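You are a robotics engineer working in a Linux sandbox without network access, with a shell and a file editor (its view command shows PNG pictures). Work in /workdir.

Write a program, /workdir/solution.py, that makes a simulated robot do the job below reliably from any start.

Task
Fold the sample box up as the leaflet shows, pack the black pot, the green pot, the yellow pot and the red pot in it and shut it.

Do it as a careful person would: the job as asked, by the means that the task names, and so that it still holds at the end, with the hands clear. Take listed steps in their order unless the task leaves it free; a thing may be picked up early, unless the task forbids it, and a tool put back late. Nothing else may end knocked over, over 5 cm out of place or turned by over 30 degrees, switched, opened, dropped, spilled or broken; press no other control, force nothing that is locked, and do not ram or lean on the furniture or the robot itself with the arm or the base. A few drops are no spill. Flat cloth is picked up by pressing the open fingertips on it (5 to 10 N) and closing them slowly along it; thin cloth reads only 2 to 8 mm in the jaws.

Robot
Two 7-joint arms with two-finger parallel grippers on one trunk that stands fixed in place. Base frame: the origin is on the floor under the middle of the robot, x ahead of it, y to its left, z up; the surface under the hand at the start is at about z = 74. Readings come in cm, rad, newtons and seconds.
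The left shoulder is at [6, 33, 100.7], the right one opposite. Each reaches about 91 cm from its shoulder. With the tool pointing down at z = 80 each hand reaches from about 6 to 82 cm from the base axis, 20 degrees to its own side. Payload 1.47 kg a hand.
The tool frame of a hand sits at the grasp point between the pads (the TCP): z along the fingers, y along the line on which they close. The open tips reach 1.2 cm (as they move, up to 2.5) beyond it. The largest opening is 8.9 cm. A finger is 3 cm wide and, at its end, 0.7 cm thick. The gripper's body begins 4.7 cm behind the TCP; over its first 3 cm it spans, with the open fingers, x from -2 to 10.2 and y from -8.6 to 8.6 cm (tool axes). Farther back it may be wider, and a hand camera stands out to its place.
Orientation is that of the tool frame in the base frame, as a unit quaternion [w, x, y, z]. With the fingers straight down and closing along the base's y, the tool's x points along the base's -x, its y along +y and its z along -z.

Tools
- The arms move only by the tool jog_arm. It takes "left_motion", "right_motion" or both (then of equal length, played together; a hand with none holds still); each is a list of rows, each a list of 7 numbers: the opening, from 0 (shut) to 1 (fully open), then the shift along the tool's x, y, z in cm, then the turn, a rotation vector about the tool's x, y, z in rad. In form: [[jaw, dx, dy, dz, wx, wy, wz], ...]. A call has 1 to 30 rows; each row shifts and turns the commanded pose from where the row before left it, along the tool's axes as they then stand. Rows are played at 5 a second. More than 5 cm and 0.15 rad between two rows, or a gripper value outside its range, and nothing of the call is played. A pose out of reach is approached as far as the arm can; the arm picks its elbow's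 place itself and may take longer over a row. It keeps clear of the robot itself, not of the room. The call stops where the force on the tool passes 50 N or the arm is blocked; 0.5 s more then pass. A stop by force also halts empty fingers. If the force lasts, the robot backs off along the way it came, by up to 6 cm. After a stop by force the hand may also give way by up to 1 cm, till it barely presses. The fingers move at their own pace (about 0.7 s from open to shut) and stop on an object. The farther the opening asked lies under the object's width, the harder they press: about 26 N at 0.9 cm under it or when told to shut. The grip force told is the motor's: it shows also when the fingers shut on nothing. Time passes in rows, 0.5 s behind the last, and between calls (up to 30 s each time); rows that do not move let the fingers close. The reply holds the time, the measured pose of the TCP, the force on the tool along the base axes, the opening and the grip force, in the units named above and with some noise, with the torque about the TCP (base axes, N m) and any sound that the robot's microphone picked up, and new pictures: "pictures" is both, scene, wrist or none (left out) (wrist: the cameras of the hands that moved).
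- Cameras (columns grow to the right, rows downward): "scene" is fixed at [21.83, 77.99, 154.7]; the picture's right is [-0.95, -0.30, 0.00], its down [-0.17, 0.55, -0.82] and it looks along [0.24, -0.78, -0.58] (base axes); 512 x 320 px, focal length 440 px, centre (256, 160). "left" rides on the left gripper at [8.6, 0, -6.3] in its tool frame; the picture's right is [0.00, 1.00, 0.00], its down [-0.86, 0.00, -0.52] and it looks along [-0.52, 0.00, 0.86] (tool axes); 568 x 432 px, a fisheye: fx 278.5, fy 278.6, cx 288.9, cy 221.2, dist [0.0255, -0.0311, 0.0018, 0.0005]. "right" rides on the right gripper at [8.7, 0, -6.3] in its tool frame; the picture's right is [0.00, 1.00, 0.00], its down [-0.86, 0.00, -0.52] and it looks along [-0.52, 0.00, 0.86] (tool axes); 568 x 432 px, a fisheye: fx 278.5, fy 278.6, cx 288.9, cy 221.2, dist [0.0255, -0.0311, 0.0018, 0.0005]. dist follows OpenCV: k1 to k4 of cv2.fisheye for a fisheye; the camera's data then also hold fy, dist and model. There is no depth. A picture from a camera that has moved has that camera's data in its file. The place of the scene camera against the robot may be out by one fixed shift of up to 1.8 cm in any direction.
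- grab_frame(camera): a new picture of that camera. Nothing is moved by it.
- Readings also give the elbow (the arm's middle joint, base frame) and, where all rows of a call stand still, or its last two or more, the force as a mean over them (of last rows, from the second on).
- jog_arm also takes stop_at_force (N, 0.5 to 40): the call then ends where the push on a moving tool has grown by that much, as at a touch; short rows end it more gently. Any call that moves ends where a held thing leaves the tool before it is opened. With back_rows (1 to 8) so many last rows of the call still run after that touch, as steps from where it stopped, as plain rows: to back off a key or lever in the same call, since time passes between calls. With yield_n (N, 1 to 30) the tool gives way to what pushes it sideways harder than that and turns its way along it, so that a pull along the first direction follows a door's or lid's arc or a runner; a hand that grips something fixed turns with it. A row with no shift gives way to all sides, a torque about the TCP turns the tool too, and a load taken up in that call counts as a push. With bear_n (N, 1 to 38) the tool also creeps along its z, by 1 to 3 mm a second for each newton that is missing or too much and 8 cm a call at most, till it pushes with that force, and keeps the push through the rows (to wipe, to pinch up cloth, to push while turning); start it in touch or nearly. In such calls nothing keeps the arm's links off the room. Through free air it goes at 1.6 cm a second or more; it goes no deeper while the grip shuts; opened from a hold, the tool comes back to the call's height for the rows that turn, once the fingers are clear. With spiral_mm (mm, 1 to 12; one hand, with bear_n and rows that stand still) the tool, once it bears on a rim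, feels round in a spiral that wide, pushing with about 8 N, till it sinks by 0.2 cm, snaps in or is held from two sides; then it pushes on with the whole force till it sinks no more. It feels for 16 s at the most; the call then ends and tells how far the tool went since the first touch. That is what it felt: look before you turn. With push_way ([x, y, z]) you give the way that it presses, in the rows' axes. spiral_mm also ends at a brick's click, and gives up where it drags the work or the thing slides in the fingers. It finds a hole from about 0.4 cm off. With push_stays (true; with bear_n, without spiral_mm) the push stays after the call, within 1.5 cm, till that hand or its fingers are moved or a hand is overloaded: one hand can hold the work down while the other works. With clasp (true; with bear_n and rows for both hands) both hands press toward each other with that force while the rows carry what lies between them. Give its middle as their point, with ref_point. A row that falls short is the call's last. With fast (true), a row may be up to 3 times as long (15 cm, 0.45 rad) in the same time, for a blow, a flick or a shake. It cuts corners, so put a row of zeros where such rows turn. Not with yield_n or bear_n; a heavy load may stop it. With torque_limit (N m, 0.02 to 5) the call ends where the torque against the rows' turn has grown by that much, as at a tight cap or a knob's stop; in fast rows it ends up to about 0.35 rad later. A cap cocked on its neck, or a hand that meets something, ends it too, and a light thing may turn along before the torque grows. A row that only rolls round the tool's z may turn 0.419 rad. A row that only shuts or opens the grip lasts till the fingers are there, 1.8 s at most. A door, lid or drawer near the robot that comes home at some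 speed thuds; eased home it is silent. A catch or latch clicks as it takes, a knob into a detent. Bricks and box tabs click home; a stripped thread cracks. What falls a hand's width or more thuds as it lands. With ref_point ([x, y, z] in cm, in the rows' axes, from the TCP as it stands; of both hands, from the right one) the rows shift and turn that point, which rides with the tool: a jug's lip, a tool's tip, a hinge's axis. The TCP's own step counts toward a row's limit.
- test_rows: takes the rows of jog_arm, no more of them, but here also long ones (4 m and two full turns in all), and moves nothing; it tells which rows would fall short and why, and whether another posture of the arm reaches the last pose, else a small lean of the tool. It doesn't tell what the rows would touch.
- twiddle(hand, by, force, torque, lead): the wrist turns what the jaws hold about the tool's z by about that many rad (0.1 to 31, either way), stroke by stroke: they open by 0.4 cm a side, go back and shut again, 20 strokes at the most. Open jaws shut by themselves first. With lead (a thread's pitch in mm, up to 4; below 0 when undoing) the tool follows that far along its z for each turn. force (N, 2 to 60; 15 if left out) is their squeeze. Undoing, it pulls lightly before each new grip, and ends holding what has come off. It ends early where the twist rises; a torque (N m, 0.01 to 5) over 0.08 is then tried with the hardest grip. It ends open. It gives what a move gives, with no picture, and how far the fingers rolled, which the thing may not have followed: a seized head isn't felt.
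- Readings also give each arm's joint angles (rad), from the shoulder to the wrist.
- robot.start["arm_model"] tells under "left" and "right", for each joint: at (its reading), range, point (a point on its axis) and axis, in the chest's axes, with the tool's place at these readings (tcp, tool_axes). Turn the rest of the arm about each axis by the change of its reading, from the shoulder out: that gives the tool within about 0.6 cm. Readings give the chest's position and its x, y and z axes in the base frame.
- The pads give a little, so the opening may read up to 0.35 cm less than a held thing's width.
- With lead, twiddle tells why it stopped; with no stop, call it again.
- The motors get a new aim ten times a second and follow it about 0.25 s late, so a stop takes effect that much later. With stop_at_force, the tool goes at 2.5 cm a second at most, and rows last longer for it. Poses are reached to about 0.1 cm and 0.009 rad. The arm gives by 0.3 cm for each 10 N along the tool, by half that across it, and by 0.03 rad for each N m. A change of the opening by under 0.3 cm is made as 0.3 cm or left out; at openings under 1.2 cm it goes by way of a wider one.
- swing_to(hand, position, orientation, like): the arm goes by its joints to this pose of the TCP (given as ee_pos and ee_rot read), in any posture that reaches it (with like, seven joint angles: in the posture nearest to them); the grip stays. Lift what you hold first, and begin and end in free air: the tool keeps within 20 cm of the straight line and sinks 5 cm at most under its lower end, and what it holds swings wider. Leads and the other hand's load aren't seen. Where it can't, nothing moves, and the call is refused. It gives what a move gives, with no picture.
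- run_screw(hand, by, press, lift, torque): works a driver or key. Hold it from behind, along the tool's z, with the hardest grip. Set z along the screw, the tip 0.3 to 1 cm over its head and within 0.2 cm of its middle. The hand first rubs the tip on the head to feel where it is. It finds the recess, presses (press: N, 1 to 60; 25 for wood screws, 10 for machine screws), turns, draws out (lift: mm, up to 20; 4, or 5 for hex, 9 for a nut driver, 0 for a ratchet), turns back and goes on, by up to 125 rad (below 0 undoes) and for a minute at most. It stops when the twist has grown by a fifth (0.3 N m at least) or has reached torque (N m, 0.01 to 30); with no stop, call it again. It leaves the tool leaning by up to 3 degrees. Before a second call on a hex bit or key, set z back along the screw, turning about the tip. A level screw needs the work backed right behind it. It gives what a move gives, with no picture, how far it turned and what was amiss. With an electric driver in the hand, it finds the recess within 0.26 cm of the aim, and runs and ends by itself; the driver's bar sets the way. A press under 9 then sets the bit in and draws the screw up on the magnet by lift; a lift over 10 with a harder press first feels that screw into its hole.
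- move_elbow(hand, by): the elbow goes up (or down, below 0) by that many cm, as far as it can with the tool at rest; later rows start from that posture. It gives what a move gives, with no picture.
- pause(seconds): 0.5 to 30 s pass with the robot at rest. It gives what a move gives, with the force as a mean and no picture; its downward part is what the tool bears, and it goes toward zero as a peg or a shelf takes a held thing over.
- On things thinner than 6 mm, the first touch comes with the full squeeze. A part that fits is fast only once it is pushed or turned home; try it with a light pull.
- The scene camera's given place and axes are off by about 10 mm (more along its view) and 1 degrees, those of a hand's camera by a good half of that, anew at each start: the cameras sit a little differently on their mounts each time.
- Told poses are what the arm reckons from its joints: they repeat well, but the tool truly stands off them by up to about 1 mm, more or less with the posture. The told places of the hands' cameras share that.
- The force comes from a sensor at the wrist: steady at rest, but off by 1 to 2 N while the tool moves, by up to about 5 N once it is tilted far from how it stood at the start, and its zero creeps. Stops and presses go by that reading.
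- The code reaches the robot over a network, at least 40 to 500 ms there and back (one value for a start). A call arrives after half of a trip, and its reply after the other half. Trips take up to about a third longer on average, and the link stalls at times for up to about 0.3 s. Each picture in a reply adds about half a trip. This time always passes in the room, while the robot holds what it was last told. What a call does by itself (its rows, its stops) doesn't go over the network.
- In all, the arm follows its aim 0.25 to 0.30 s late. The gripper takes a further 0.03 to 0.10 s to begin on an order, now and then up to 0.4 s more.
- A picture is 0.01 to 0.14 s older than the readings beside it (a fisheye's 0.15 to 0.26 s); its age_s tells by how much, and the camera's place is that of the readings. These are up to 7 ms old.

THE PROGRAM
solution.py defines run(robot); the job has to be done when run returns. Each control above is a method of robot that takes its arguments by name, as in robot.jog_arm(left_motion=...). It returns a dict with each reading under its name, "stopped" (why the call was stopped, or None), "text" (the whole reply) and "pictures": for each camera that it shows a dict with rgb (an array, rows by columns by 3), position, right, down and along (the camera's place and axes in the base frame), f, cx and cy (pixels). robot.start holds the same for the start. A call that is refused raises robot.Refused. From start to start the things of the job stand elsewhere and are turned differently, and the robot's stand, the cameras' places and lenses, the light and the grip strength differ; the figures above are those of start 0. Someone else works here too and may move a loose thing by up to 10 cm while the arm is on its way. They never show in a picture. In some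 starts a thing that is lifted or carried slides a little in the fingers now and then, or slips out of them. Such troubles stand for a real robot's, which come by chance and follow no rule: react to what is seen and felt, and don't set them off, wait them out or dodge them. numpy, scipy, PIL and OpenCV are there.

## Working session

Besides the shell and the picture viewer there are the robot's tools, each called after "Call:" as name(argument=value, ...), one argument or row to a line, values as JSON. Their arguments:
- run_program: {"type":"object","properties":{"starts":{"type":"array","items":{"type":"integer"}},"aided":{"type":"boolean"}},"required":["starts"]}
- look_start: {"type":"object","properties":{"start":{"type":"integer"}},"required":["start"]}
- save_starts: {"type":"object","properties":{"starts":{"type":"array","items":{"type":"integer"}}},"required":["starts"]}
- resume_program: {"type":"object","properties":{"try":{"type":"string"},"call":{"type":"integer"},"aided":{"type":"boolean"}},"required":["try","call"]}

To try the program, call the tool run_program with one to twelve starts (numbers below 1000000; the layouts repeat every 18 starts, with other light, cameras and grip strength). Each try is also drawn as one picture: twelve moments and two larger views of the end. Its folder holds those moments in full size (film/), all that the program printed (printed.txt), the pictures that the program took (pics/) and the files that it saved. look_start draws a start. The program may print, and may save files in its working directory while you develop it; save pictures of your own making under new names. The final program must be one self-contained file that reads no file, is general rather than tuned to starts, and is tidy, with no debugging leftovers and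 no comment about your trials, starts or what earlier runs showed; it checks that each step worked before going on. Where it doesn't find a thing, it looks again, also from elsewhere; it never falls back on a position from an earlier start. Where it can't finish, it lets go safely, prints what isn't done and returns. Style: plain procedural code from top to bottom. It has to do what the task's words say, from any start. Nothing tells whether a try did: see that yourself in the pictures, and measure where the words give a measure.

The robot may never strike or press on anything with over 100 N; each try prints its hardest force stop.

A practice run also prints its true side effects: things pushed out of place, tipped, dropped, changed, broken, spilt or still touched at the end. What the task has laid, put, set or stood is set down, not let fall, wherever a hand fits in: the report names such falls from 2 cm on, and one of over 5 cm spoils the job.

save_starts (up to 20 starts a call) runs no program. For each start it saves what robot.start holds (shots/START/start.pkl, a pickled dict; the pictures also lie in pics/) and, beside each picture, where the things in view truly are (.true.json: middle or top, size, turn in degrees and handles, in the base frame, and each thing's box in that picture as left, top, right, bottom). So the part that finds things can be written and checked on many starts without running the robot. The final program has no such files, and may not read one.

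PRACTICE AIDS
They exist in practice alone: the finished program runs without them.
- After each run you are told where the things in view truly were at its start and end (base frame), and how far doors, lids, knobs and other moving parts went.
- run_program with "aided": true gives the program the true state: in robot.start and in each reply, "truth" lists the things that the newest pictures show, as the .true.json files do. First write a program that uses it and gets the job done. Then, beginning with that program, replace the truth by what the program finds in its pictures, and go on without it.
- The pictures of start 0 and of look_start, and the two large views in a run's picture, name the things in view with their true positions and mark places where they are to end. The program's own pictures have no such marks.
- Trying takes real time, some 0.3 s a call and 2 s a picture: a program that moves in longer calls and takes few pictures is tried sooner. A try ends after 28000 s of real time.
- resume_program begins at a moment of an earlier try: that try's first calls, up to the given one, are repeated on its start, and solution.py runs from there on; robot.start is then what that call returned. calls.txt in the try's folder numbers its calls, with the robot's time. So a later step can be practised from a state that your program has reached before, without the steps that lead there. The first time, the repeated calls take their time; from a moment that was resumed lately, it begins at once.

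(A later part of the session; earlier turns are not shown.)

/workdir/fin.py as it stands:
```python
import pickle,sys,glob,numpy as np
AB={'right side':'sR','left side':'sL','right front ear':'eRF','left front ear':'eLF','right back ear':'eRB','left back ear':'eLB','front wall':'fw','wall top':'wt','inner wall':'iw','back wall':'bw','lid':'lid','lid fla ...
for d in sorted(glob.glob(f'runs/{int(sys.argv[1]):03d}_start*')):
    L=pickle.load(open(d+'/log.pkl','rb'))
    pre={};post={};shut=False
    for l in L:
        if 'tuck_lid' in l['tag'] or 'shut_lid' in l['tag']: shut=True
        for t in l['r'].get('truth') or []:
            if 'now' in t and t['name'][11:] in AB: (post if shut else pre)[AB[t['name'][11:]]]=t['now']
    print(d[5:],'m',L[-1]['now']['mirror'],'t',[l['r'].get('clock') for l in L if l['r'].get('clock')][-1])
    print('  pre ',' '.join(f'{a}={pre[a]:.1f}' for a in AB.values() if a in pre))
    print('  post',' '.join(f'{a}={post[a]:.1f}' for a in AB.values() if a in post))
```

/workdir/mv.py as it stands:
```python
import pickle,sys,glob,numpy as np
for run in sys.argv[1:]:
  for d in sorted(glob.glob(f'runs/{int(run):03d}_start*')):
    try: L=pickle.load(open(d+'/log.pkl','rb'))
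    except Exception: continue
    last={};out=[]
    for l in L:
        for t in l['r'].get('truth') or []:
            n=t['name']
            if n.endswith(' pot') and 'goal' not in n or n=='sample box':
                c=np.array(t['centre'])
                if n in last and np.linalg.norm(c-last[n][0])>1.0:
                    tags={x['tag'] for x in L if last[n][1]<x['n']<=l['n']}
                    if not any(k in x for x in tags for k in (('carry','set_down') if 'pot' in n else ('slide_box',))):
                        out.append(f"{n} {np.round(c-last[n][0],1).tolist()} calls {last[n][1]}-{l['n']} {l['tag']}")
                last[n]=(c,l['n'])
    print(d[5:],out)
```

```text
truly, at the start (base frame, cm): sample box middle [50.5, -0.4, 74.1], turned 39.0 degrees; black pot middle [69.9, 11.7, 75.2], turned -139.0 degrees; sample box inside top [50.4, -0.3, 74.3], turned 39.0 degrees; green pot middle [70.6, 4.1, 75.2], turned 155.0 degrees; yellow pot middle [74.0, -8.3, 75.2], turned 20.0 degrees; red pot middle [71.5, -14.5, 75.2], turned -86.0 degrees; sample box left front ear middle [49.2, -15.9, 74.1], turned to -0.0 degrees (shut 90.0, open 0.0); sample box left side middle [42.1, -7.1, 74.1], turned to 0.0 degrees (shut 90.0, open 0.0); sample box right lid wing middle [44.1, 23.0, 74.1], turned to 0.0 degrees (shut 90.0, open 0.0); sample box lid middle [36.7, 16.7, 74.1], turned to -0.0 degrees (shut 90.0, open 0.0); sample box front wall middle [57.5, -9.1, 74.1], turned to -0.0 degrees (shut 90.0, open 0.0); sample box wall top middle [59.3, -11.4, 74.1], turned to -0.0 degrees (shut 90.0, open 0.0); sample box lid flap middle [30.3, 24.7, 74.1], turned to -0.0 degrees (shut 90.0, open 0.0); sample box right back ear middle [51.8, 15.0, 74.1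], turned to 0.0 degrees (shut 90.0, open 0.0); sample box inner wall middle [61.1, -13.6, 74.1], turned to -0.0 degrees (shut 90.0, open 0.0); sample box back wall middle [43.4, 8.4, 74.1], turned to -0.0 degrees (shut 90.0, open 0.0)
truly, at the end (base frame, cm): sample box inside top [49.3, -6.0, 74.3], turned 0.0 degrees; sample box wall top middle [49.3, -14.6, 79.3], turned to 86.8 degrees (shut 90.0, open 0.0); sample box front wall middle [49.3, -14.9, 76.7], turned to 89.4 degrees (shut 90.0, open 0.0); sample box inner wall middle [49.3, -14.2, 76.8], turned to 92.4 degrees (shut 90.0, open 0.0); sample box lid flap middle [49.3, -13.7, 76.5], turned to 85.2 degrees (shut 90.0, open 0.0); sample box lid middle [49.3, -5.5, 78.9], turned to 94.6 degrees (shut 90.0, open 0.0); sample box left lid wing middle [41.8, -5.7, 76.9], turned to 95.4 degrees (shut 90.0, open 0.0); sample box left side middle [41.2, -6.2, 76.7], turned to 89.7 degrees (shut 90.0, open 0.0); sample box right lid wing middle [56.8, -5.8, 76.9], turned to 96.3 degrees (shut 90.0, open 0.0); sample box right side middle [57.5, -6.2, 76.7], turned to 89.7 degrees (shut 90.0, open 0.0); sample box back wall middle [49.4, 2.6, 76.7], turned to 87.7 degrees (shut 90.0, open 0.0)
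truly, parts that move: sample box left front ear turns from 90 (shut) to 0 (open) degrees: -0 at the start, -27.9 to 160.9 on the way, 89.6 at the end; sample box left side turns from 90 (shut) to 0 (open) degrees: 0 at the start, -0.1 to 146.6 on the way, 89.7 at the end; sample box right lid wing turns from 90 (shut) to 0 (open) degrees: 0 at the start, -0.1 to 168.7 on the way, 96.3 at the end; sample box lid turns from 90 (shut) to 0 (open) degrees: -0 at the start, -1.2 to 94.6 on the way, 94.6 at the end; sample box front wall turns from 90 (shut) to 0 (open) degrees: -0 at the start, -0.1 to 90.6 on the way, 89.4 at the end; sample box wall top turns from 90 (shut) to 0 (open) degrees: -0 at the start, -0.3 to 88.7 on the way, 86.8 at the end; sample box lid flap turns from 90 (shut) to 0 (open) degrees: -0 at the start, -0 to 125 on the way, 85.2 at the end; sample box right back ear turns from 90 (shut) to 0 (open) degrees: 0 at the start, -24.3 to 163.9 on the way, 91.4 at the end
pack_pot: the black pot was not caught
The box is folded, packed and shut.

start 376: the program ran to its end; ended at 912 s after 342 calls; force stops 0; side effects: none; picture: runs/078_start376/film.png
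truly, at the start (base frame, cm): sample box middle [50.8, -6.3, 74.1], turned 13.0 degrees; black pot middle [65.7, 23.7, 75.2], turned -81.0 degrees; sample box inside top [50.7, -6.1, 74.3], turned 13.0 degrees; green pot middle [69.6, 4.1, 75.2], turned -91.0 degrees; yellow pot middle [73.1, -9.9, 75.2], turned -38.0 degrees; red pot middle [76.0, -18.0, 75.2], turned -143.0 degrees; sample box left front ear middle [43.0, -19.7, 74.1], turned to -0.0 degrees (shut 90.0, open 0.0); sample box left side middle [40.3, -8.7, 74.1], turned to -0.0 degrees (shut 90.0, open 0.0); sample box front wall middle [53.4, -17.2, 74.1], turned to -0.0 degrees (shut 90.0, open 0.0); sample box wall top middle [54.0, -20.0, 74.1], turned to -0.0 degrees (shut 90.0, open 0.0); sample box inner wall middle [54.7, -22.8, 74.1], turned to -0.0 degrees (shut 90.0, open 0.0); sample box left lid wing middle [36.2, 13.1, 74.1], turned to 0.0 degrees (shut 90.0, open 0.0); sample box lid middle [45.7, 15.1, 74.1], turned to 0.0 degrees (shut 90.0, open 0.0); sample box left back ear middle [37.8, 2.1, 74.1], turned to 0.0 degrees (shut 90.0, open 0.0); sample box back wall middle [48.2, 4.7, 74.1], turned to -0.0 degrees (shut 90.0, open 0.0); sample box lid flap middle [43.3, 25.0, 74.1], turned to 0.0 degrees (shut 90.0, open 0.0)
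truly, at the end (base frame, cm): sample box inside top [48.9, -7.6, 74.3], turned 0.0 degrees; sample box wall top middle [48.8, -16.1, 79.3], turned to 88.2 degrees (shut 90.0, open 0.0); sample box front wall middle [48.8, -16.5, 76.7], turned to 89.4 degrees (shut 90.0, open 0.0); sample box inner wall middle [48.9, -15.8, 76.8], turned to 91.0 degrees (shut 90.0, open 0.0); sample box lid flap middle [48.9, -15.3, 76.5], turned to 85.1 degrees (shut 90.0, open 0.0); sample box lid middle [48.9, -7.1, 78.9], turned to 94.6 degrees (shut 90.0, open 0.0); sample box left lid wing middle [41.3, -7.3, 76.9], turned to 92.7 degrees (shut 90.0, open 0.0); sample box left side middle [40.7, -7.7, 76.7], turned to 89.7 degrees (shut 90.0, open 0.0); sample box right lid wing middle [56.4, -7.4, 76.9], turned to 95.2 degrees (shut 90.0, open 0.0); sample box right side middle [57.1, -7.8, 76.7], turned to 89.7 degrees (shut 90.0, open 0.0); sample box back wall middle [49.0, 1.0, 76.7], turned to 87.7 degrees (shut 90.0, open 0.0)
truly, parts that move: sample box left front ear turns from 90 (shut) to 0 (open) degrees: -0 at the start, -21.6 to 162.5 on the way, 89.6 at the end; sample box left side turns from 90 (shut) to 0 (open) degrees: -0 at the start, -0.1 to 143.9 on the way, 89.7 at the end; sample box front wall turns from 90 (shut) to 0 (open) degrees: -0 at the start, -0.1 to 90.5 on the way, 89.4 at the end; sample box wall top turns from 90 (shut) to 0 (open) degrees: -0 at the start, -0 to 90 on the way, 88.2 at the end; sample box inner wall turns from 90 (shut) to 0 (open) degrees: -0 at the start, -0 to 130.6 on the way, 91 at the end; sample box left lid wing turns from 90 (shut) to 0 (open) degrees: 0 at the start, -0.1 to 160.8 on the way, 92.7 at the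 end; sample box lid turns from 90 (shut) to 0 (open) degrees: 0 at the start, -0.3 to 94.6 on the way, 94.6 at the end; sample box left back ear turns from 90 (shut) to 0 (open) degrees: 0 at the start, -21.6 to 165.2 on the way, 92.3 at the end
The box is folded, packed and shut.

start 365: the program ran to its end; ended at 924 s after 353 calls; force stops 0; side effects: none; picture: runs/078_start365/film.png
truly, at the start (base frame, cm): sample box middle [44.7, -10.9, 74.1], turned 10.0 degrees; black pot middle [58.7, -27.6, 75.2], turned -53.0 degrees; sample box inside top [44.7, -10.7, 74.3], turned 10.0 degrees; green pot middle [63.7, -5.5, 75.2], turned -119.0 degrees; yellow pot middle [67.7, -15.5, 75.2], turned -81.0 degrees; red pot middle [63.7, 9.7, 75.2], turned 36.0 degrees; sample box lid middle [40.8, 10.7, 74.1], turned to 0.0 degrees (shut 90.0, open 0.0); sample box back wall middle [42.7, 0.1, 74.1], turned to -0.0 degrees (shut 90.0, open 0.0); sample box right lid wing middle [50.2, 12.7, 74.1], turned to 0.0 degrees (shut 90.0, open 0.0); sample box right back ear middle [53.2, 2.0, 74.1], turned to 0.0 degrees (shut 90.0, open 0.0); sample box left lid wing middle [31.2, 9.2, 74.1], turned to 0.0 degrees (shut 90.0, open 0.0); sample box left back ear middle [32.2, -1.8, 74.1], turned to 0.0 degrees (shut 90.0, open 0.0); sample box lid flap middle [38.9, 20.7, 74.1], turned to 0.0 degrees (shut 90.0, open 0.0); sample box left front ear middle [36.2, -23.9, 74.1], turned to -0.0 degrees (shut 90.0, open 0.0); sample box front wall middle [46.7, -22.0, 74.1], turned to -0.0 degrees (shut 90.0, open 0.0); sample box right side middle [55.3, -9.0, 74.1], turned to -0.0 degrees (shut 90.0, open 0.0)
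truly, at the end (base frame, cm): sample box inside top [43.9, -5.6, 74.3], turned 0.0 degrees; sample box wall top middle [43.9, -14.1, 79.3], turned to 87.2 degrees (shut 90.0, open 0.0); sample box front wall middle [43.9, -14.4, 76.7], turned to 89.4 degrees (shut 90.0, open 0.0); sample box inner wall middle [43.9, -13.7, 76.8], turned to 92.0 degrees (shut 90.0, open 0.0); sample box lid flap middle [43.9, -13.3, 76.5], turned to 85.1 degrees (shut 90.0, open 0.0); sample box lid middle [43.9, -5.1, 78.9], turned to 94.6 degrees (shut 90.0, open 0.0); sample box left lid wing middle [36.3, -5.3, 76.9], turned to 93.0 degrees (shut 90.0, open 0.0); sample box left side middle [35.7, -5.7, 76.7], turned to 89.7 degrees (shut 90.0, open 0.0); sample box right lid wing middle [51.4, -5.3, 76.9], turned to 94.6 degrees (shut 90.0, open 0.0); sample box right side middle [52.1, -5.8, 76.7], turned to 89.7 degrees (shut 90.0, open 0.0); sample box back wall middle [43.9, 3.0, 76.7], turned to 87.7 degrees (shut 90.0, open 0.0)
truly, parts that move: sample box lid turns from 90 (shut) to 0 (open) degrees: 0 at the start, -0.2 to 94.6 on the way, 94.6 at the end; sample box back wall turns from 90 (shut) to 0 (open) degrees: -0 at the start, -0.9 to 90.5 on the way, 87.7 at the end; sample box right lid wing turns from 90 (shut) to 0 (open) degrees: 0 at the start, -0.1 to 164.7 on the way, 94.6 at the end; sample box right back ear turns from 90 (shut) to 0 (open) degrees: 0 at the start, -23.8 to 163.8 on the way, 91.3 at the end; sample box left lid wing turns from 90 (shut) to 0 (open) degrees: 0 at the start, -0.1 to 161.5 on the way, 93 at the end; sample box left back ear turns from 90 (shut) to 0 (open) degrees: 0 at the start, -25.8 to 164.7 on the way, 91.9 at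 the end; sample box lid flap turns from 90 (shut) to 0 (open) degrees: 0 at the start, 0 to 124.5 on the way, 85.1 at the end; sample box left front ear turns from 90 (shut) to 0 (open) degrees: -0 at the start, -25.8 to 161.4 on the way, 89.6 at the end
The box is folded, packed and shut.

start 366: the program ran to its end; ended at 825 s after 323 calls; force stops 0; side effects: none; picture: runs/078_start366/film.png
truly, at the start (base frame, cm): sample box middle [43.3, 0.1, 74.1], turned 0.0 degrees; black pot middle [64.6, 12.4, 75.2], turned 44.0 degrees; sample box inside top [43.3, 0.3, 74.3], turned 0.0 degrees; green pot middle [66.7, -5.2, 75.2], turned 45.0 degrees; yellow pot middle [63.0, -26.1, 75.2], turned 1.0 degrees; red pot middle [66.8, -14.3, 75.2], turned 59.0 degrees; sample box inner wall middle [43.3, -16.9, 74.1], turned to -0.0 degrees (shut 90.0, open 0.0); sample box wall top middle [43.3, -14.0, 74.1], turned to -0.0 degrees (shut 90.0, open 0.0); sample box front wall middle [43.3, -11.1, 74.1], turned to -0.0 degrees (shut 90.0, open 0.0); sample box left front ear middle [32.6, -11.1, 74.1], turned to -0.0 degrees (shut 90.0, open 0.0); sample box back wall middle [43.3, 11.3, 74.1], turned to -0.0 degrees (shut 90.0, open 0.0); sample box right front ear middle [54.0, -11.2, 74.1], turned to -0.0 degrees (shut 90.0, open 0.0); sample box right back ear middle [54.0, 11.2, 74.1], turned to 0.0 degrees (shut 90.0, open 0.0); sample box lid middle [43.4, 22.0, 74.1], turned to 0.0 degrees (shut 90.0, open 0.0); sample box left back ear middle [32.6, 11.3, 74.1], turned to 0.0 degrees (shut 90.0, open 0.0); sample box right side middle [54.0, 0.1, 74.1], turned to -0.0 degrees (shut 90.0, open 0.0)
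truly, at the end (base frame, cm): sample box inside top [43.9, 0.1, 74.3], turned -1.0 degrees; sample box wall top middle [43.8, -8.4, 79.3], turned to 87.5 degrees (shut 90.0, open 0.0); sample box front wall middle [43.8, -8.7, 76.7], turned to 89.4 degrees (shut 90.0, open 0.0); sample box inner wall middle [43.8, -8.0, 76.8], turned to 91.7 degrees (shut 90.0, open 0.0); sample box lid flap middle [43.8, -7.6, 76.5], turned to 85.1 degrees (shut 90.0, open 0.0); sample box lid middle [43.9, 0.7, 78.9], turned to 94.6 degrees (shut 90.0, open 0.0); sample box left lid wing middle [36.4, 0.5, 76.9], turned to 95.6 degrees (shut 90.0, open 0.0); sample box left side middle [35.7, 0.0, 76.7], turned to 89.7 degrees (shut 90.0, open 0.0); sample box right lid wing middle [51.4, 0.3, 76.9], turned to 95.3 degrees (shut 90.0, open 0.0); sample box right side middle [52.1, -0.1, 76.7], turned to 89.7 degrees (shut 90.0, open 0.0); sample box back wall middle [44.0, 8.7, 76.7], turned to 87.7 degrees (shut 90.0, open 0.0)
truly, parts that move: sample box inner wall turns from 90 (shut) to 0 (open) degrees: -0 at the start, -0 to 133.2 on the way, 91.7 at the end; sample box wall top turns from 90 (shut) to 0 (open) degrees: -0 at the start, -0.1 to 89.4 on the way, 87.5 at the end; sample box front wall turns from 90 (shut) to 0 (open) degrees: -0 at the start, -0.1 to 90.6 on the way, 89.4 at the end; sample box left front ear turns from 90 (shut) to 0 (open) degrees: -0 at the start, -24.9 to 162.5 on the way, 89.6 at the end; sample box back wall turns from 90 (shut) to 0 (open) degrees: -0 at the start, -1 to 90.5 on the way, 87.7 at the end; sample box right front ear turns from 90 (shut) to 0 (open) degrees: -0 at the start, -26.3 to 162.2 on the way, 89.6 at the end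; sample box right back ear turns from 90 (shut) to 0 (open) degrees: 0 at the start, -26.2 to 162.3 on the way, 90.4 at the end; sample box lid turns from 90 (shut) to 0 (open) degrees: 0 at the start, -0.3 to 94.6 on the way, 94.6 at the end
The box is folded, packed and shut.

start 369: the program ran to its end; ended at 939 s after 384 calls; force stops 0; side effects: none; picture: runs/078_start369/film.png
truly, at the start (base frame, cm): sample box middle [47.1, -9.7, 74.1], turned 4.0 degrees; black pot middle [65.4, 15.4, 75.2], turned 108.0 degrees; sample box inside top [47.1, -9.5, 74.3], turned 4.0 degrees; green pot middle [57.2, 31.3, 75.2], turned -23.0 degrees; yellow pot middle [64.9, 4.4, 75.2], turned 73.0 degrees; red pot middle [67.0, -8.9, 75.2], turned 153.0 degrees; sample box lid flap middle [45.0, 22.4, 74.1], turned to 0.0 degrees (shut 90.0, open 0.0); sample box lid middle [45.7, 12.2, 74.1], turned to 0.0 degrees (shut 90.0, open 0.0); sample box left lid wing middle [36.0, 11.9, 74.1], turned to 0.0 degrees (shut 90.0, open 0.0); sample box left front ear middle [37.1, -21.6, 74.1], turned to -0.0 degrees (shut 90.0, open 0.0); sample box front wall middle [47.8, -20.9, 74.1], turned to -0.0 degrees (shut 90.0, open 0.0); sample box wall top middle [48.0, -23.8, 74.1], turned to -0.0 degrees (shut 90.0, open 0.0); sample box right lid wing middle [55.3, 13.2, 74.1], turned to 0.0 degrees (shut 90.0, open 0.0); sample box inner wall middle [48.2, -26.6, 74.1], turned to -0.0 degrees (shut 90.0, open 0.0); sample box left side middle [36.4, -10.4, 74.1], turned to -0.0 degrees (shut 90.0, open 0.0); sample box back wall middle [46.4, 1.5, 74.1], turned to -0.0 degrees (shut 90.0, open 0.0)
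truly, at the end (base frame, cm): sample box inside top [43.9, -5.6, 74.3], turned -1.0 degrees; sample box wall top middle [43.8, -14.1, 79.3], turned to 85.3 degrees (shut 90.0, open 0.0); sample box front wall middle [43.8, -14.4, 76.7], turned to 89.5 degrees (shut 90.0, open 0.0); sample box inner wall middle [43.8, -13.7, 76.8], turned to 93.8 degrees (shut 90.0, open 0.0); sample box lid flap middle [43.8, -13.2, 76.5], turned to 85.1 degrees (shut 90.0, open 0.0); sample box lid middle [43.9, -5.0, 78.9], turned to 94.6 degrees (shut 90.0, open 0.0); sample box left lid wing middle [36.3, -5.2, 76.9], turned to 93.4 degrees (shut 90.0, open 0.0); sample box left side middle [35.8, -5.6, 76.7], turned to 89.7 degrees (shut 90.0, open 0.0); sample box right lid wing middle [51.5, -5.4, 76.9], turned to 94.5 degrees (shut 90.0, open 0.0); sample box right side middle [52.1, -5.8, 76.7], turned to 89.7 degrees (shut 90.0, open 0.0); sample box back wall middle [44.0, 3.0, 76.7], turned to 87.7 degrees (shut 90.0, open 0.0)
truly, parts that move: sample box lid flap turns from 90 (shut) to 0 (open) degrees: 0 at the start, 0 to 121.9 on the way, 85.1 at the end; sample box lid turns from 90 (shut) to 0 (open) degrees: 0 at the start, -1.2 to 94.6 on the way, 94.6 at the end; sample box left lid wing turns from 90 (shut) to 0 (open) degrees: 0 at the start, -0.1 to 162.6 on the way, 93.4 at the end; sample box left front ear turns from 90 (shut) to 0 (open) degrees: -0 at the start, -25 to 161.1 on the way, 89.6 at the end; sample box front wall turns from 90 (shut) to 0 (open) degrees: -0 at the start, -0.1 to 90.5 on the way, 89.5 at the end; sample box wall top turns from 90 (shut) to 0 (open) degrees: -0 at the start, -0 to 87.3 on the way, 85.3 at the end; sample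 box right lid wing turns from 90 (shut) to 0 (open) degrees: 0 at the start, -0.1 to 165.1 on the way, 94.5 at the end; sample box inner wall turns from 90 (shut) to 0 (open) degrees: -0 at the start, -0 to 132.3 on the way, 93.8 at the end
pack_pot: the black pot was not caught
The box is folded, packed and shut.

start 370: the program ran to its end; ended at 855 s after 343 calls; force stops 0; side effects: none; picture: runs/078_start370/film.png
truly, at the start (base frame, cm): sample box middle [44.6, 6.8, 74.1], turned -15.0 degrees; black pot middle [67.5, 26.3, 75.2], turned -176.0 degrees; sample box inside top [44.7, 7.0, 74.3], turned -15.0 degrees; green pot middle [66.8, 17.1, 75.2], turned -130.0 degrees; yellow pot middle [66.2, -0.7, 75.2], turned 104.0 degrees; red pot middle [65.8, -12.4, 75.2], turned 87.0 degrees; sample box left back ear middle [37.2, 20.4, 74.1], turned to 0.0 degrees (shut 90.0, open 0.0); sample box back wall middle [47.6, 17.7, 74.1], turned to -0.0 degrees (shut 90.0, open 0.0); sample box left lid wing middle [41.1, 30.8, 74.1], turned to 0.0 degrees (shut 90.0, open 0.0); sample box lid middle [50.4, 28.0, 74.1], turned to 0.0 degrees (shut 90.0, open 0.0); sample box left side middle [34.3, 9.6, 74.1], turned to -0.0 degrees (shut 90.0, open 0.0); sample box right back ear middle [57.9, 14.8, 74.1], turned to 0.0 degrees (shut 90.0, open 0.0); sample box inner wall middle [40.2, -9.6, 74.1], turned to -0.0 degrees (shut 90.0, open 0.0); sample box wall top middle [41.0, -6.8, 74.1], turned to -0.0 degrees (shut 90.0, open 0.0); sample box front wall middle [41.7, -4.0, 74.1], turned to -0.0 degrees (shut 90.0, open 0.0); sample box right lid wing middle [59.8, 25.8, 74.1], turned to 0.0 degrees (shut 90.0, open 0.0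)
truly, at the end (base frame, cm): sample box inside top [44.0, -5.8, 74.3], turned 0.0 degrees; sample box wall top middle [44.0, -14.3, 79.3], turned to 86.9 degrees (shut 90.0, open 0.0); sample box front wall middle [44.0, -14.7, 76.7], turned to 89.4 degrees (shut 90.0, open 0.0); sample box inner wall middle [44.0, -13.9, 76.8], turned to 92.3 degrees (shut 90.0, open 0.0); sample box lid flap middle [44.0, -13.5, 76.5], turned to 85.1 degrees (shut 90.0, open 0.0); sample box lid middle [44.0, -5.3, 78.9], turned to 94.6 degrees (shut 90.0, open 0.0); sample box left lid wing middle [36.4, -5.5, 76.9], turned to 91.2 degrees (shut 90.0, open 0.0); sample box left side middle [35.8, -5.9, 76.7], turned to 89.7 degrees (shut 90.0, open 0.0); sample box right lid wing middle [51.6, -5.6, 76.9], turned to 93.2 degrees (shut 90.0, open 0.0); sample box right side middle [52.2, -6.0, 76.7], turned to 89.7 degrees (shut 90.0, open 0.0); sample box back wall middle [44.1, 2.8, 76.7], turned to 87.7 degrees (shut 90.0, open 0.0)
truly, parts that move: sample box left back ear turns from 90 (shut) to 0 (open) degrees: 0 at the start, -20.2 to 165.2 on the way, 91.9 at the end; sample box back wall turns from 90 (shut) to 0 (open) degrees: -0 at the start, -0.5 to 90.5 on the way, 87.7 at the end; sample box left lid wing turns from 90 (shut) to 0 (open) degrees: 0 at the start, -0.1 to 159.1 on the way, 91.2 at the end; sample box lid turns from 90 (shut) to 0 (open) degrees: 0 at the start, -0.5 to 94.6 on the way, 94.6 at the end; sample box left side turns from 90 (shut) to 0 (open) degrees: -0 at the start, -0.1 to 143.4 on the way, 89.7 at the end; sample box right back ear turns from 90 (shut) to 0 (open) degrees: 0 at the start, -27.9 to 161.8 on the way, 90.1 at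 the end; sample box inner wall turns from 90 (shut) to 0 (open) degrees: -0 at the start, -0 to 129.5 on the way, 92.3 at the end; sample box wall top turns from 90 (shut) to 0 (open) degrees: -0 at the start, -0.1 to 88.7 on the way, 86.9 at the end
pack_pot: the red pot was not caught
The box is folded, packed and shut.

start 371: the program ran to its end; ended at 970 s after 386 calls; force stops 0; side effects: none; picture: runs/078_start371/film.png
truly, at the start (base frame, cm): sample box middle [42.7, -3.5, 74.1], turned 27.0 degrees; black pot middle [63.3, -2.4, 75.2], turned 151.0 degrees; sample box inside top [42.6, -3.3, 74.3], turned 27.0 degrees; green pot middle [56.6, 14.0, 75.2], turned 57.0 degrees; yellow pot middle [59.6, 5.0, 75.2], turned 19.0 degrees; red pot middle [56.8, -26.5, 75.2], turned -71.0 degrees; sample box right lid wing middle [41.3, 20.8, 74.1], turned to 0.0 degrees (shut 90.0, open 0.0); sample box right back ear middle [47.2, 11.3, 74.1], turned to 0.0 degrees (shut 90.0, open 0.0); sample box lid middle [32.8, 16.1, 74.1], turned to 0.0 degrees (shut 90.0, open 0.0); sample box back wall middle [37.6, 6.6, 74.1], turned to -0.0 degrees (shut 90.0, open 0.0); sample box lid flap middle [28.2, 25.3, 74.1], turned to 0.0 degrees (shut 90.0, open 0.0); sample box left lid wing middle [24.0, 12.1, 74.1], turned to 0.0 degrees (shut 90.0, open 0.0); sample box right side middle [52.2, 1.4, 74.1], turned to -0.0 degrees (shut 90.0, open 0.0); sample box left front ear middle [38.2, -18.3, 74.1], turned to -0.0 degrees (shut 90.0, open 0.0); sample box left back ear middle [28.1, 1.7, 74.1], turned to 0.0 degrees (shut 90.0, open 0.0); sample box inner wall middle [50.3, -18.6, 74.1], turned to -0.0 degrees (shut 90.0,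 open 0.0)
truly, at the end (base frame, cm): sample box inside top [39.0, -3.8, 74.3], turned 0.0 degrees; sample box wall top middle [39.0, -12.4, 79.3], turned to 87.2 degrees (shut 90.0, open 0.0); sample box front wall middle [39.0, -12.7, 76.7], turned to 89.4 degrees (shut 90.0, open 0.0); sample box inner wall middle [39.0, -12.0, 76.8], turned to 92.0 degrees (shut 90.0, open 0.0); sample box lid flap middle [39.0, -11.5, 76.5], turned to 85.1 degrees (shut 90.0, open 0.0); sample box lid middle [39.0, -3.3, 78.9], turned to 94.6 degrees (shut 90.0, open 0.0); sample box left lid wing middle [31.5, -3.5, 76.9], turned to 94.6 degrees (shut 90.0, open 0.0); sample box left side middle [30.8, -4.0, 76.7], turned to 89.7 degrees (shut 90.0, open 0.0); sample box right lid wing middle [46.6, -3.6, 76.9], turned to 93.6 degrees (shut 90.0, open 0.0); sample box right side middle [47.2, -4.0, 76.7], turned to 89.7 degrees (shut 90.0, open 0.0); sample box back wall middle [39.0, 4.8, 76.7], turned to 87.7 degrees (shut 90.0, open 0.0)
truly, parts that move: sample box right lid wing turns from 90 (shut) to 0 (open) degrees: 0 at the start, 0 to 162.6 on the way, 93.6 at the end; sample box right back ear turns from 90 (shut) to 0 (open) degrees: 0 at the start, -25.7 to 164.7 on the way, 91.8 at the end; sample box lid turns from 90 (shut) to 0 (open) degrees: 0 at the start, -0.7 to 94.6 on the way, 94.6 at the end; sample box back wall turns from 90 (shut) to 0 (open) degrees: -0 at the start, -0.6 to 90.5 on the way, 87.7 at the end; sample box lid flap turns from 90 (shut) to 0 (open) degrees: 0 at the start, 0 to 123.2 on the way, 85.1 at the end; sample box left lid wing turns from 90 (shut) to 0 (open) degrees: 0 at the start, -0.1 to 164.6 on the way, 94.6 at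 the end; sample box right side turns from 90 (shut) to 0 (open) degrees: -0 at the start, -0 to 145.4 on the way, 89.7 at the end; sample box left front ear turns from 90 (shut) to 0 (open) degrees: -0 at the start, -23.5 to 161.9 on the way, 89.6 at the end
pack_pot: the red pot was not caught
The box is folded, packed and shut.

start 363: the program ran to its end; ended at 920 s after 367 calls; force stops 0; side effects: none; picture: runs/078_start363/film.png
truly, at the start (base frame, cm): sample box middle [35.7, -0.2, 74.1], turned -160.0 degrees; black pot middle [55.9, 1.4, 75.2], turned 150.0 degrees; sample box inside top [35.7, -0.4, 74.3], turned -160.0 degrees; green pot middle [58.6, 11.6, 75.2], turned -14.0 degrees; yellow pot middle [54.6, 21.2, 75.2], turned 19.0 degrees; red pot middle [58.2, -12.2, 75.2], turned 171.0 degrees; sample box back wall middle [39.5, -10.8, 74.1], turned to -0.0 degrees (shut 90.0, open 0.0); sample box left back ear middle [49.6, -7.0, 74.1], turned to 0.0 degrees (shut 90.0, open 0.0); sample box left front ear middle [41.8, 14.0, 74.1], turned to -0.0 degrees (shut 90.0, open 0.0); sample box lid middle [43.2, -20.8, 74.1], turned to 0.0 degrees (shut 90.0, open 0.0); sample box left lid wing middle [52.4, -17.8, 74.1], turned to 0.0 degrees (shut 90.0, open 0.0); sample box inner wall middle [29.8, 15.7, 74.1], turned to -0.0 degrees (shut 90.0, open 0.0); sample box wall top middle [30.8, 13.0, 74.1], turned to -0.0 degrees (shut 90.0, open 0.0); sample box left side middle [45.7, 3.5, 74.1], turned to -0.0 degrees (shut 90.0, open 0.0); sample box front wall middle [31.8, 10.3, 74.1], turned to -0.0 degrees (shut 90.0, open 0.0); sample box right back ear middle [29.5, -14.4, 74.1], turned to 0.0 degrees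 (shut 90.0, open 0.0)
truly, at the end (base frame, cm): sample box inside top [39.7, 1.7, 74.3], turned -180.0 degrees; sample box wall top middle [39.7, 10.2, 79.3], turned to 87.1 degrees (shut 90.0, open 0.0); sample box front wall middle [39.7, 10.5, 76.7], turned to 89.4 degrees (shut 90.0, open 0.0); sample box inner wall middle [39.7, 9.8, 76.8], turned to 92.1 degrees (shut 90.0, open 0.0); sample box lid flap middle [39.7, 9.4, 76.5], turned to 85.2 degrees (shut 90.0, open 0.0); sample box lid middle [39.7, 1.1, 78.9], turned to 94.6 degrees (shut 90.0, open 0.0); sample box right lid wing middle [32.2, 1.4, 76.9], turned to 93.5 degrees (shut 90.0, open 0.0); sample box right side middle [31.6, 1.8, 76.7], turned to 89.7 degrees (shut 90.0, open 0.0); sample box left lid wing middle [47.3, 1.4, 76.9], turned to 93.5 degrees (shut 90.0, open 0.0); sample box left side middle [47.9, 1.9, 76.7], turned to 89.7 degrees (shut 90.0, open 0.0); sample box back wall middle [39.8, -6.9, 76.7], turned to 87.7 degrees (shut 90.0, open 0.0); sample box leaflet middle [73.8, 9.3, 87.3], turned -90.0 degrees
truly, parts that move: sample box back wall turns from 90 (shut) to 0 (open) degrees: -0 at the start, -1.1 to 90.5 on the way, 87.7 at the end; sample box left back ear turns from 90 (shut) to 0 (open) degrees: 0 at the start, -27.9 to 163 on the way, 90.6 at the end; sample box left front ear turns from 90 (shut) to 0 (open) degrees: -0 at the start, -27.9 to 161.3 on the way, 89.6 at the end; sample box lid turns from 90 (shut) to 0 (open) degrees: 0 at the start, -0.3 to 94.6 on the way, 94.6 at the end; sample box left lid wing turns from 90 (shut) to 0 (open) degrees: 0 at the start, -0.1 to 163.1 on the way, 93.5 at the end; sample box inner wall turns from 90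 (shut) to 0 (open) degrees: -0 at the start, -0 to 133.7 on the way, 92.1 at the end; sample box wall top turns from 90 (shut) to 0 (open) degrees: -0 at the start, -0 to 88.9 on the way, 87.1 at the end; sample box left side turns from 90 (shut) to 0 (open) degrees: -0 at the start, -0 to 146.7 on the way, 89.7 at the end
The box is folded, packed and shut.

start 377: the program ran to its end; ended at 1098 s after 408 calls; force stops 0; side effects: none; picture: runs/078_start377/film.png
truly, at the start (base frame, cm): sample box middle [44.5, -11.1, 74.1], turned 153.0 degrees; black pot middle [51.6, 14.6, 75.2], turned -137.0 degrees; sample box inside top [44.4, -11.2, 74.3], turned 153.0 degrees; green pot middle [66.6, -2.3, 75.2], turned 9.0 degrees; yellow pot middle [47.0, 28.6, 75.2], turned 152.0 degrees; red pot middle [65.7, -13.6, 75.2], turned 30.0 degrees; sample box back wall middle [39.5, -21.1, 74.1], turned to -0.0 degrees (shut 90.0, open 0.0); sample box left back ear middle [49.1, -25.9, 74.1], turned to 0.0 degrees (shut 90.0, open 0.0); sample box right back ear middle [30.0, -16.3, 74.1], turned to 0.0 degrees (shut 90.0, open 0.0); sample box lid middle [34.7, -30.7, 74.1], turned to 0.0 degrees (shut 90.0, open 0.0); sample box left side middle [54.1, -15.9, 74.1], turned to -0.0 degrees (shut 90.0, open 0.0); sample box left lid wing middle [43.2, -35.3, 74.1], turned to 0.0 degrees (shut 90.0, open 0.0); sample box right side middle [34.9, -6.3, 74.1], turned to -0.0 degrees (shut 90.0, open 0.0); sample box right lid wing middle [25.9, -26.6, 74.1], turned to 0.0 degrees (shut 90.0, open 0.0); sample box front wall middle [49.6, -1.0, 74.1], turned to -0.0 degrees (shut 90.0, open 0.0); sample box lid flap middle [30.1, -39.8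, 74.1], turned to 0.0 degrees (shut 90.0, open 0.0)
truly, at the end (base frame, cm): sample box inside top [39.3, 5.7, 74.3], turned -180.0 degrees; sample box wall top middle [39.2, 14.2, 79.3], turned to 87.3 degrees (shut 90.0, open 0.0); sample box front wall middle [39.2, 14.5, 76.7], turned to 89.4 degrees (shut 90.0, open 0.0); sample box inner wall middle [39.2, 13.8, 76.8], turned to 91.9 degrees (shut 90.0, open 0.0); sample box lid flap middle [39.2, 13.3, 76.5], turned to 85.1 degrees (shut 90.0, open 0.0); sample box lid middle [39.3, 5.1, 78.9], turned to 94.6 degrees (shut 90.0, open 0.0); sample box right side middle [31.1, 5.8, 76.7], turned to 89.7 degrees (shut 90.0, open 0.0); sample box left lid wing middle [46.9, 5.4, 76.9], turned to 93.8 degrees (shut 90.0, open 0.0); sample box left side middle [47.5, 5.9, 76.7], turned to 89.7 degrees (shut 90.0, open 0.0); sample box back wall middle [39.4, -2.9, 76.7], turned to 87.7 degrees (shut 90.0, open 0.0)
truly, parts that move: sample box back wall turns from 90 (shut) to 0 (open) degrees: -0 at the start, -0.8 to 90.5 on the way, 87.7 at the end; sample box left back ear turns from 90 (shut) to 0 (open) degrees: 0 at the start, -25.7 to 162.5 on the way, 91.3 at the end; sample box right back ear turns from 90 (shut) to 0 (open) degrees: 0 at the start, -25.3 to 165.8 on the way, 89.6 at the end; sample box lid turns from 90 (shut) to 0 (open) degrees: 0 at the start, -0.4 to 94.6 on the way, 94.6 at the end; sample box left side turns from 90 (shut) to 0 (open) degrees: -0 at the start, -0 to 145.4 on the way, 89.7 at the end; sample box left lid wing turns from 90 (shut) to 0 (open) degrees: 0 at the start, 0 to 162.4 on the way, 93.8 at the end; sample box right side turns from 90 (shut) to 0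 (open) degrees: -0 at the start, -0.1 to 145.3 on the way, 89.7 at the end; sample box right lid wing turns from 90 (shut) to 0 (open) degrees: 0 at the start, -0.1 to 161.3 on the way, 93.3 at the end
The box is folded, packed and shut.
```

```bash
cd /workdir && python3 mv.py 078 2>&1 | tail -40; python3 fin.py 078 2>&1 | tail -20; cat t22.py | head -30
```

```text
078_start360 ['red pot [2.9, 7.4, 0.0] calls 26-27 put_aside.pick_pot.move']
078_start362 []
078_start363 []
078_start365 []
078_start366 []
078_start368 ['green pot [-1.4, 6.3, 0.1] calls 283-284 pack_pot.pick_pot.move', 'green pot [-0.5, 2.3, -0.1] calls 284-285 pack_pot.pick_pot.move']
078_start369 ['black pot [-8.1, -1.1, 0.0] calls 287-288 pack_pot.pick_pot.move', 'black pot [-1.0, -0.1, 0.0] calls 288-289 pack_pot.pick_pot.move']
078_start370 ['red pot [2.5, -6.0, 0.0] calls 295-296 pack_pot.pick_pot.move']
078_start371 ['red pot [-3.8, 4.6, 0.0] calls 338-339 pack_pot.pick_pot.move']
078_start374 ['black pot [-7.2, -1.2, 0.1] calls 275-276 pack_pot.pick_pot.move']
078_start376 []
078_start377 []
  pre  sR=89.1 sL=89.1 eRF=89.6 eLF=89.6 eRB=91.5 eLB=90.0 fw=89.4 wt=88.1 iw=91.1 bw=29.8 lid=-0.4 flap=64.9 wR=95.2 wL=93.7
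  post sR=89.7 sL=89.7 eRF=89.6 eLF=89.6 eRB=91.4 eLB=90.1 fw=89.4 wt=87.9 iw=91.3 bw=90.4 lid=94.6 flap=85.2 wR=95.0 wL=93.7
078_start369 m 1 t 939.0
  pre  sR=89.0 sL=89.0 eRF=89.6 eLF=89.6 eRB=90.8 eLB=90.8 fw=89.4 wt=85.5 iw=93.7 bw=24.7 lid=-1.2 flap=65.4 wR=94.6 wL=93.5
  post sR=89.7 sL=89.7 eRF=89.6 eLF=89.6 eRB=90.8 eLB=90.8 fw=89.5 wt=85.3 iw=93.8 bw=90.4 lid=94.6 flap=85.1 wR=94.5 wL=93.4
078_start370 m 1 t 854.3
  pre  sR=89.0 sL=89.0 eRF=89.6 eLF=89.6 eRB=90.0 eLB=92.0 fw=89.4 wt=87.0 iw=92.2 bw=29.8 lid=-0.5 flap=65.7 wR=93.3 wL=91.3
  post sR=89.3 sL=89.7 eRF=89.6 eLF=89.6 eRB=90.1 eLB=91.9 fw=89.4 wt=86.9 iw=92.3 bw=90.4 lid=94.6 flap=85.1 wR=93.2 wL=91.2
078_start371 m 1 t 968.9
  pre  sR=89.1 sL=89.1 eRF=89.6 eLF=89.6 eRB=91.8 eLB=91.1 fw=89.4 wt=87.3 iw=91.9 bw=29.7 lid=-0.7 flap=66.3 wR=93.8 wL=94.8
  post sR=89.7 sL=89.7 eRF=89.6 eLF=89.6 eRB=91.8 eLB=91.1 fw=89.4 wt=87.2 iw=92.0 bw=90.3 lid=94.6 flap=85.1 wR=93.6 wL=94.6
078_start374 m 1 t 944.5
  pre  sR=89.0 sL=89.0 eRF=89.6 eLF=89.6 eRB=91.4 eLB=90.9 fw=89.4 wt=87.0 iw=92.2 bw=25.2 lid=-1.2 flap=67.3 wR=96.3 wL=95.6
  post sR=89.0 sL=89.7 eRF=89.6 eLF=89.6 eRB=91.4 eLB=90.9 fw=89.4 wt=86.8 iw=92.4 bw=90.3 lid=94.6 flap=85.2 wR=96.3 wL=95.4
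078_start376 m 1 t 911.1
  pre  sR=89.1 sL=89.1 eRF=89.6 eLF=89.6 eRB=90.6 eLB=92.4 fw=89.4 wt=88.4 iw=90.8 bw=30.9 lid=-0.3 flap=65.4 wR=95.4 wL=92.8
  post sR=89.1 sL=89.7 eRF=89.6 eLF=89.6 eRB=90.6 eLB=92.3 fw=89.4 wt=88.2 iw=91.0 bw=90.3 lid=94.6 flap=85.1 wR=95.2 wL=92.7
078_start377 m -1 t 1096.2
  pre  sR=89.1 sL=89.1 eRF=89.6 eLF=89.6 eRB=93.0 eLB=91.3 fw=89.4 wt=87.4 iw=91.8 bw=31.5 lid=-0.4 flap=65.1 wR=93.5 wL=94.1
  post sR=89.7 sL=89.7 eRF=89.6 eLF=89.6 eRB=89.6 eLB=91.3 fw=89.4 wt=87.3 iw=91.9 bw=87.7 lid=94.6 flap=85.1 wR=93.3 wL=93.8
# pot slide statistics: tip height at grip vs at release
import glob,re,sys,collections
for run in sys.argv[1:]:
  for d in sorted(glob.glob(f'runs/{int(run):03d}_start*')):
    try: T=open(d+'/out.txt').read().split('\n')
    except: continue
    out=[];g=None;prev=None
    for l in T:
        m=re.match(r'(\d+) t=\S+ (\S+) \| [lr] tip=\[([^]]*)\].* w=([\d.]+)',l)
        if not m: continue
        n,tag,z,w=int(m[1]),m[2],float(m[3].split(',')[2]),float(m[4])
        if 'pick_pot.move' in tag and w<4.5: g=z;kind=tag[:4]
        if 'set_down' in tag and 4.6<w<5.2 and g is not None:
            out.append(f"{kind[1]}{prev-g-(0.3 if kind=='pack' else 0):+.2f}"); g=None
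        prev=z
    print(d[5:],' '.join(out))
```

View /workdir/runs/078_start377/film.png

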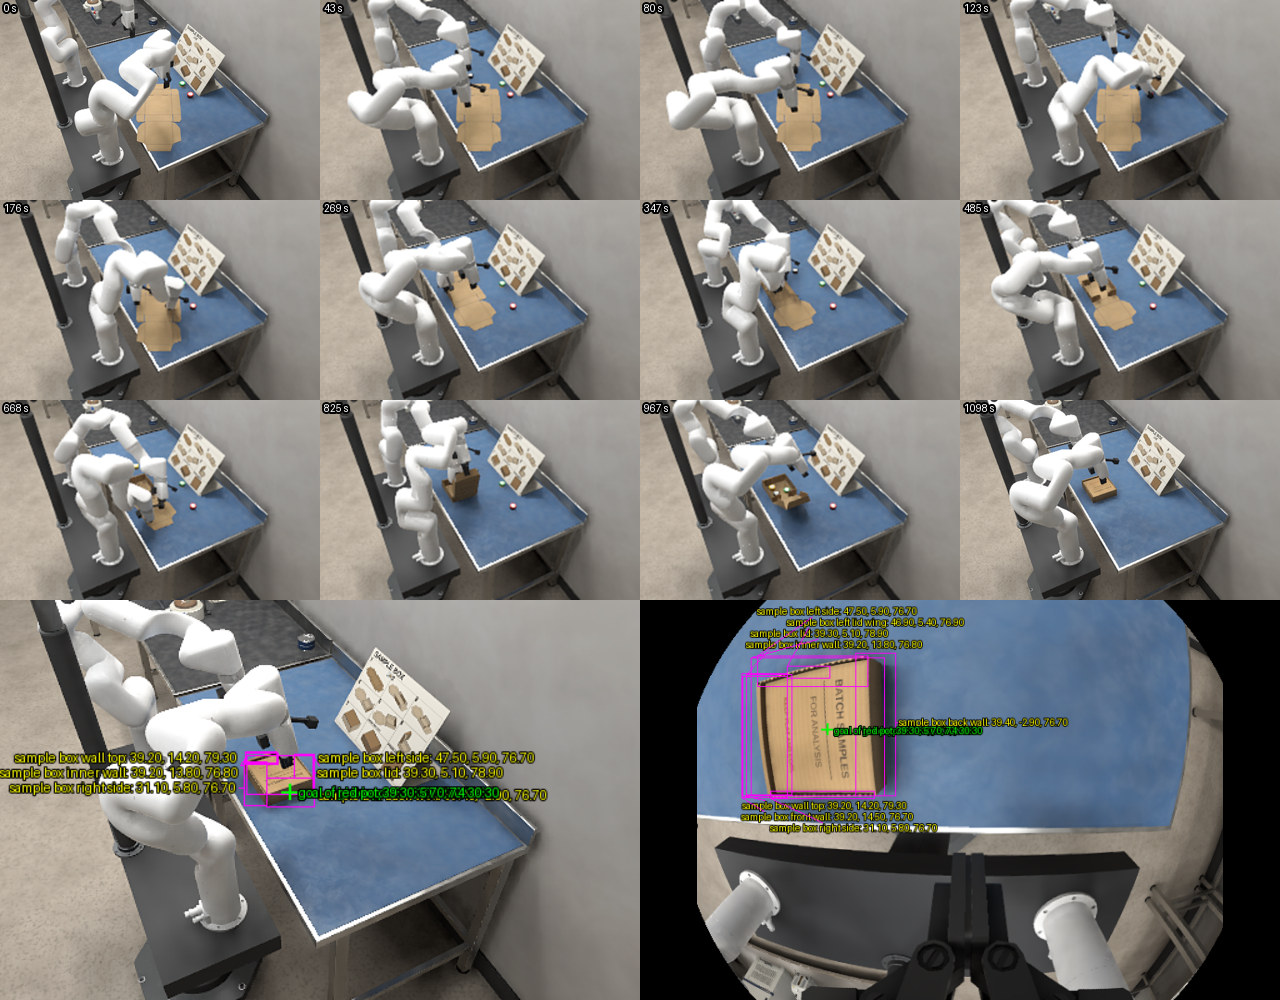

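```bash
cd /workdir && cp -r src src_v7 && cat pre.sh dev_prelude.py build.sh; python3 t22.py 78; head -20 t21.py
```

```text
#!/bin/bash
# pre.sh '{layout:(x-edge,y,yaw),..}'
cd /workdir; (cat dev_prelude.py; echo "_GOALS=$1") > tmp/x.py; ./build.sh tmp/x.py
_LAY={0:(45.7,-18.5),1:(34.7,-13.6),2:(46.2,-13.4),3:(35.7,-0.2),4:(39.1,-7.7),5:(44.7,-10.9),6:(43.3,0.1),7:(39.3,-18.8),8:(53.3,-1.5),9:(47.1,-9.7),10:(44.6,6.8),11:(42.7,-3.5),12:(39.5,-10.8),13:(36.3,-13.9),14:(50.5,-0.4),15:(36.5,7.3),16:(50.8,-6.3),17:(44.5,-11.1)}
def _drag(goal):
    for _ in range(5):
        H={arm(FRONT):(-19.2,stance(0),1),arm(LID):(34.4,stance(0),-1)}
        def at(h,back,z,pl=None):
            y,ax,w=H[h]
            return pose([0,y-w*(0.45+back),z],ax,place=pl)
        come_down({h:at(h,1.0,1.0) for h in H})
        travel({h:[at(h,1.0,0.5),at(h,1.0,0.3),at(h,1.0,0.12)] for h in H})
        play({h:[at(h,0.3,0.12),at(h,-0.1,0.12)] for h in H},step=0.3,dwell=2)
        places=np.linspace(now['place'],goal,40)
        stop=play({h:[at(h,-0.1,0.12,pl) for pl in places] for h in H},step=1,dwell=2)
        old=now['place']
        if not stop: now['place']=np.array(goal)
        play({h:[shifted(h,-H[h][2]*0.5*Y),shifted(h,8*Z-H[h][2]*0.5*Y)] for h in H})
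        look()
        print('dragged',(stop or '')[:60],np.round(old,1),goal,np.round(now['place'],1))
        if np.abs((now['place']-goal)/[1.5,2,4]).max()<1: break
def _prelude(robot):
    now.update(robot=robot, reply=robot.start, clicks=0, holding=None, table=74.0, mirror=1,
               place=np.array([45.0, 0.0, 0.0]), angles=dict.fromkeys(PANELS, 0.0),
               mounts={hand: np.zeros(6) for hand in HANDS})
    now["arm model"] = robot.start["arm_model"]
    now["aim"] = {hand: (*tool_pose(hand), 0.0) for hand in HANDS}
    find_blank()
    k=min(_LAY,key=lambda k:np.linalg.norm(now['place'][:2]-_LAY[k]))
    d,y,yaw=_GOALS[k]; goal=(round(float(now['edge']+d),1),y,yaw)
    lanes=SIDE_LANES[:],END_LANES[:]; SIDE_LANES[:]=[patch(0,1,0,1)]; END_LANES[:]=[patch(-1,1,-20,35)]
    for _ in range(8):
        look_for_pots(); w=in_the_way(goal)
        if not w: break
        attempt(put_aside,w[0],goal)
    SIDE_LANES[:],END_LANES[:]=lanes
    _drag(goal); ok=np.abs((now['place']-goal)/[3,4,8]).max()<1
    go_to_lookouts(-2,-10,4)
    s=robot.start
    for h in HANDS:
        try: r=robot.swing_to(hand=h,position=list(s[h+'_ee_pos']),orientation=list(s[h+'_ee_rot']),like=list(s[h+'_joint angles']))
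        except robot.Refused as e: print('refused',e)
    r=robot.jog_arm(left_motion=[[1,0,0,0,0,0,0]]*5,right_motion=[[1,0,0,0,0,0,0]]*5)
    robot.start={**s,**r}; now.clear()
    print('PRELUDE DONE, call',robot.n)
    return ok
#!/bin/bash
# build.sh [extra file]
cd /workdir; cat src/*.py $1 dev_tail.py > solution.py; python -m pyflakes solution.py 2>/dev/null | head; python -c "import ast;ast.parse(open('solution.py').read())"
078_start360 a+0.02 a-0.03 a-0.01 a+0.03
078_start362 u-0.02 u+0.01 a+0.04 a-0.00 a+0.02 a+0.05
078_start363 u+0.02 a+0.00 a+0.01 a+0.01 a+0.01
078_start365 u+0.00 a-0.01 a-0.00 a-0.04 a-0.01
078_start366 a-0.00 a+0.01 a+0.05 a+0.09
078_start368 u-0.01 a+0.01 a+0.00 a+0.05 a+0.01
078_start369 u-0.02 u-0.01 a-0.01 a+0.02 a+0.00 a+0.02
078_start370 a+0.01 a-0.02 a-0.04 a-0.03
078_start371 u+0.00 u+0.02 a+0.04 a-0.03 a-0.00 a-0.02
078_start374 u+0.02 a-0.04 a-0.06 a-0.04 a+0.02
078_start376 a+0.00 a-0.01 a+0.01 a+0.02
078_start377 u+0.01 u+0.03 a-0.00 a+0.03 a-0.03 a+0.00
# hand-hand clearance along the rows
import pickle,glob,sys,numpy as np,collections
from scipy.spatial.transform import Rotation as Ro
def P(r,h):
    w,x,y,z=r[h+'_ee_rot']; return np.array(r[h+'_ee_pos'],float),Ro.from_quat([x,y,z,w]).as_matrix()
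S=[((0,0,1.5),1.3),((0,0,-1.5),1.8),((0,2.5,-5),2.5),((0,-2.5,-5),2.5),((0,0,-9),4.2),((0,0,-13),4.2),((0,0,-17),4.2),((0,0,-22),4.2),((4.5,0,-7),3),((8.6,0,-7.5),2.8)]
C=np.array([s[0] for s in S],float);Rr=np.array([s[1] for s in S])
def balls(p,A,el):
    c=C@A.T+p; w=p-A[:,2]*24.7; u=el-w; u-=A[:,2]*(u@A[:,2]); w=w+7.6*u/np.linalg.norm(u)
    f=np.array([w+(el-w)*t for t in np.linspace(0,1,8)])
    return np.vstack([c,f]),np.concatenate([Rr,np.full(8,4.0)])
res=collections.defaultdict(list)
for run in sys.argv[1:]:
  for d in sorted(glob.glob(f'runs/{int(run):03d}_start*')):
    L=[l for l in pickle.load(open(d+'/log.pkl','rb')) if l['name']!='grab_frame']
    for a,b in zip(L,L[1:]):
        if b['name']!='jog_arm': continue
        st={h:P(a['r'],h) for h in ('left','right')}
        n=max(len(b['kw'].get(h+'_motion',[])) for h in st)
        best=99
```

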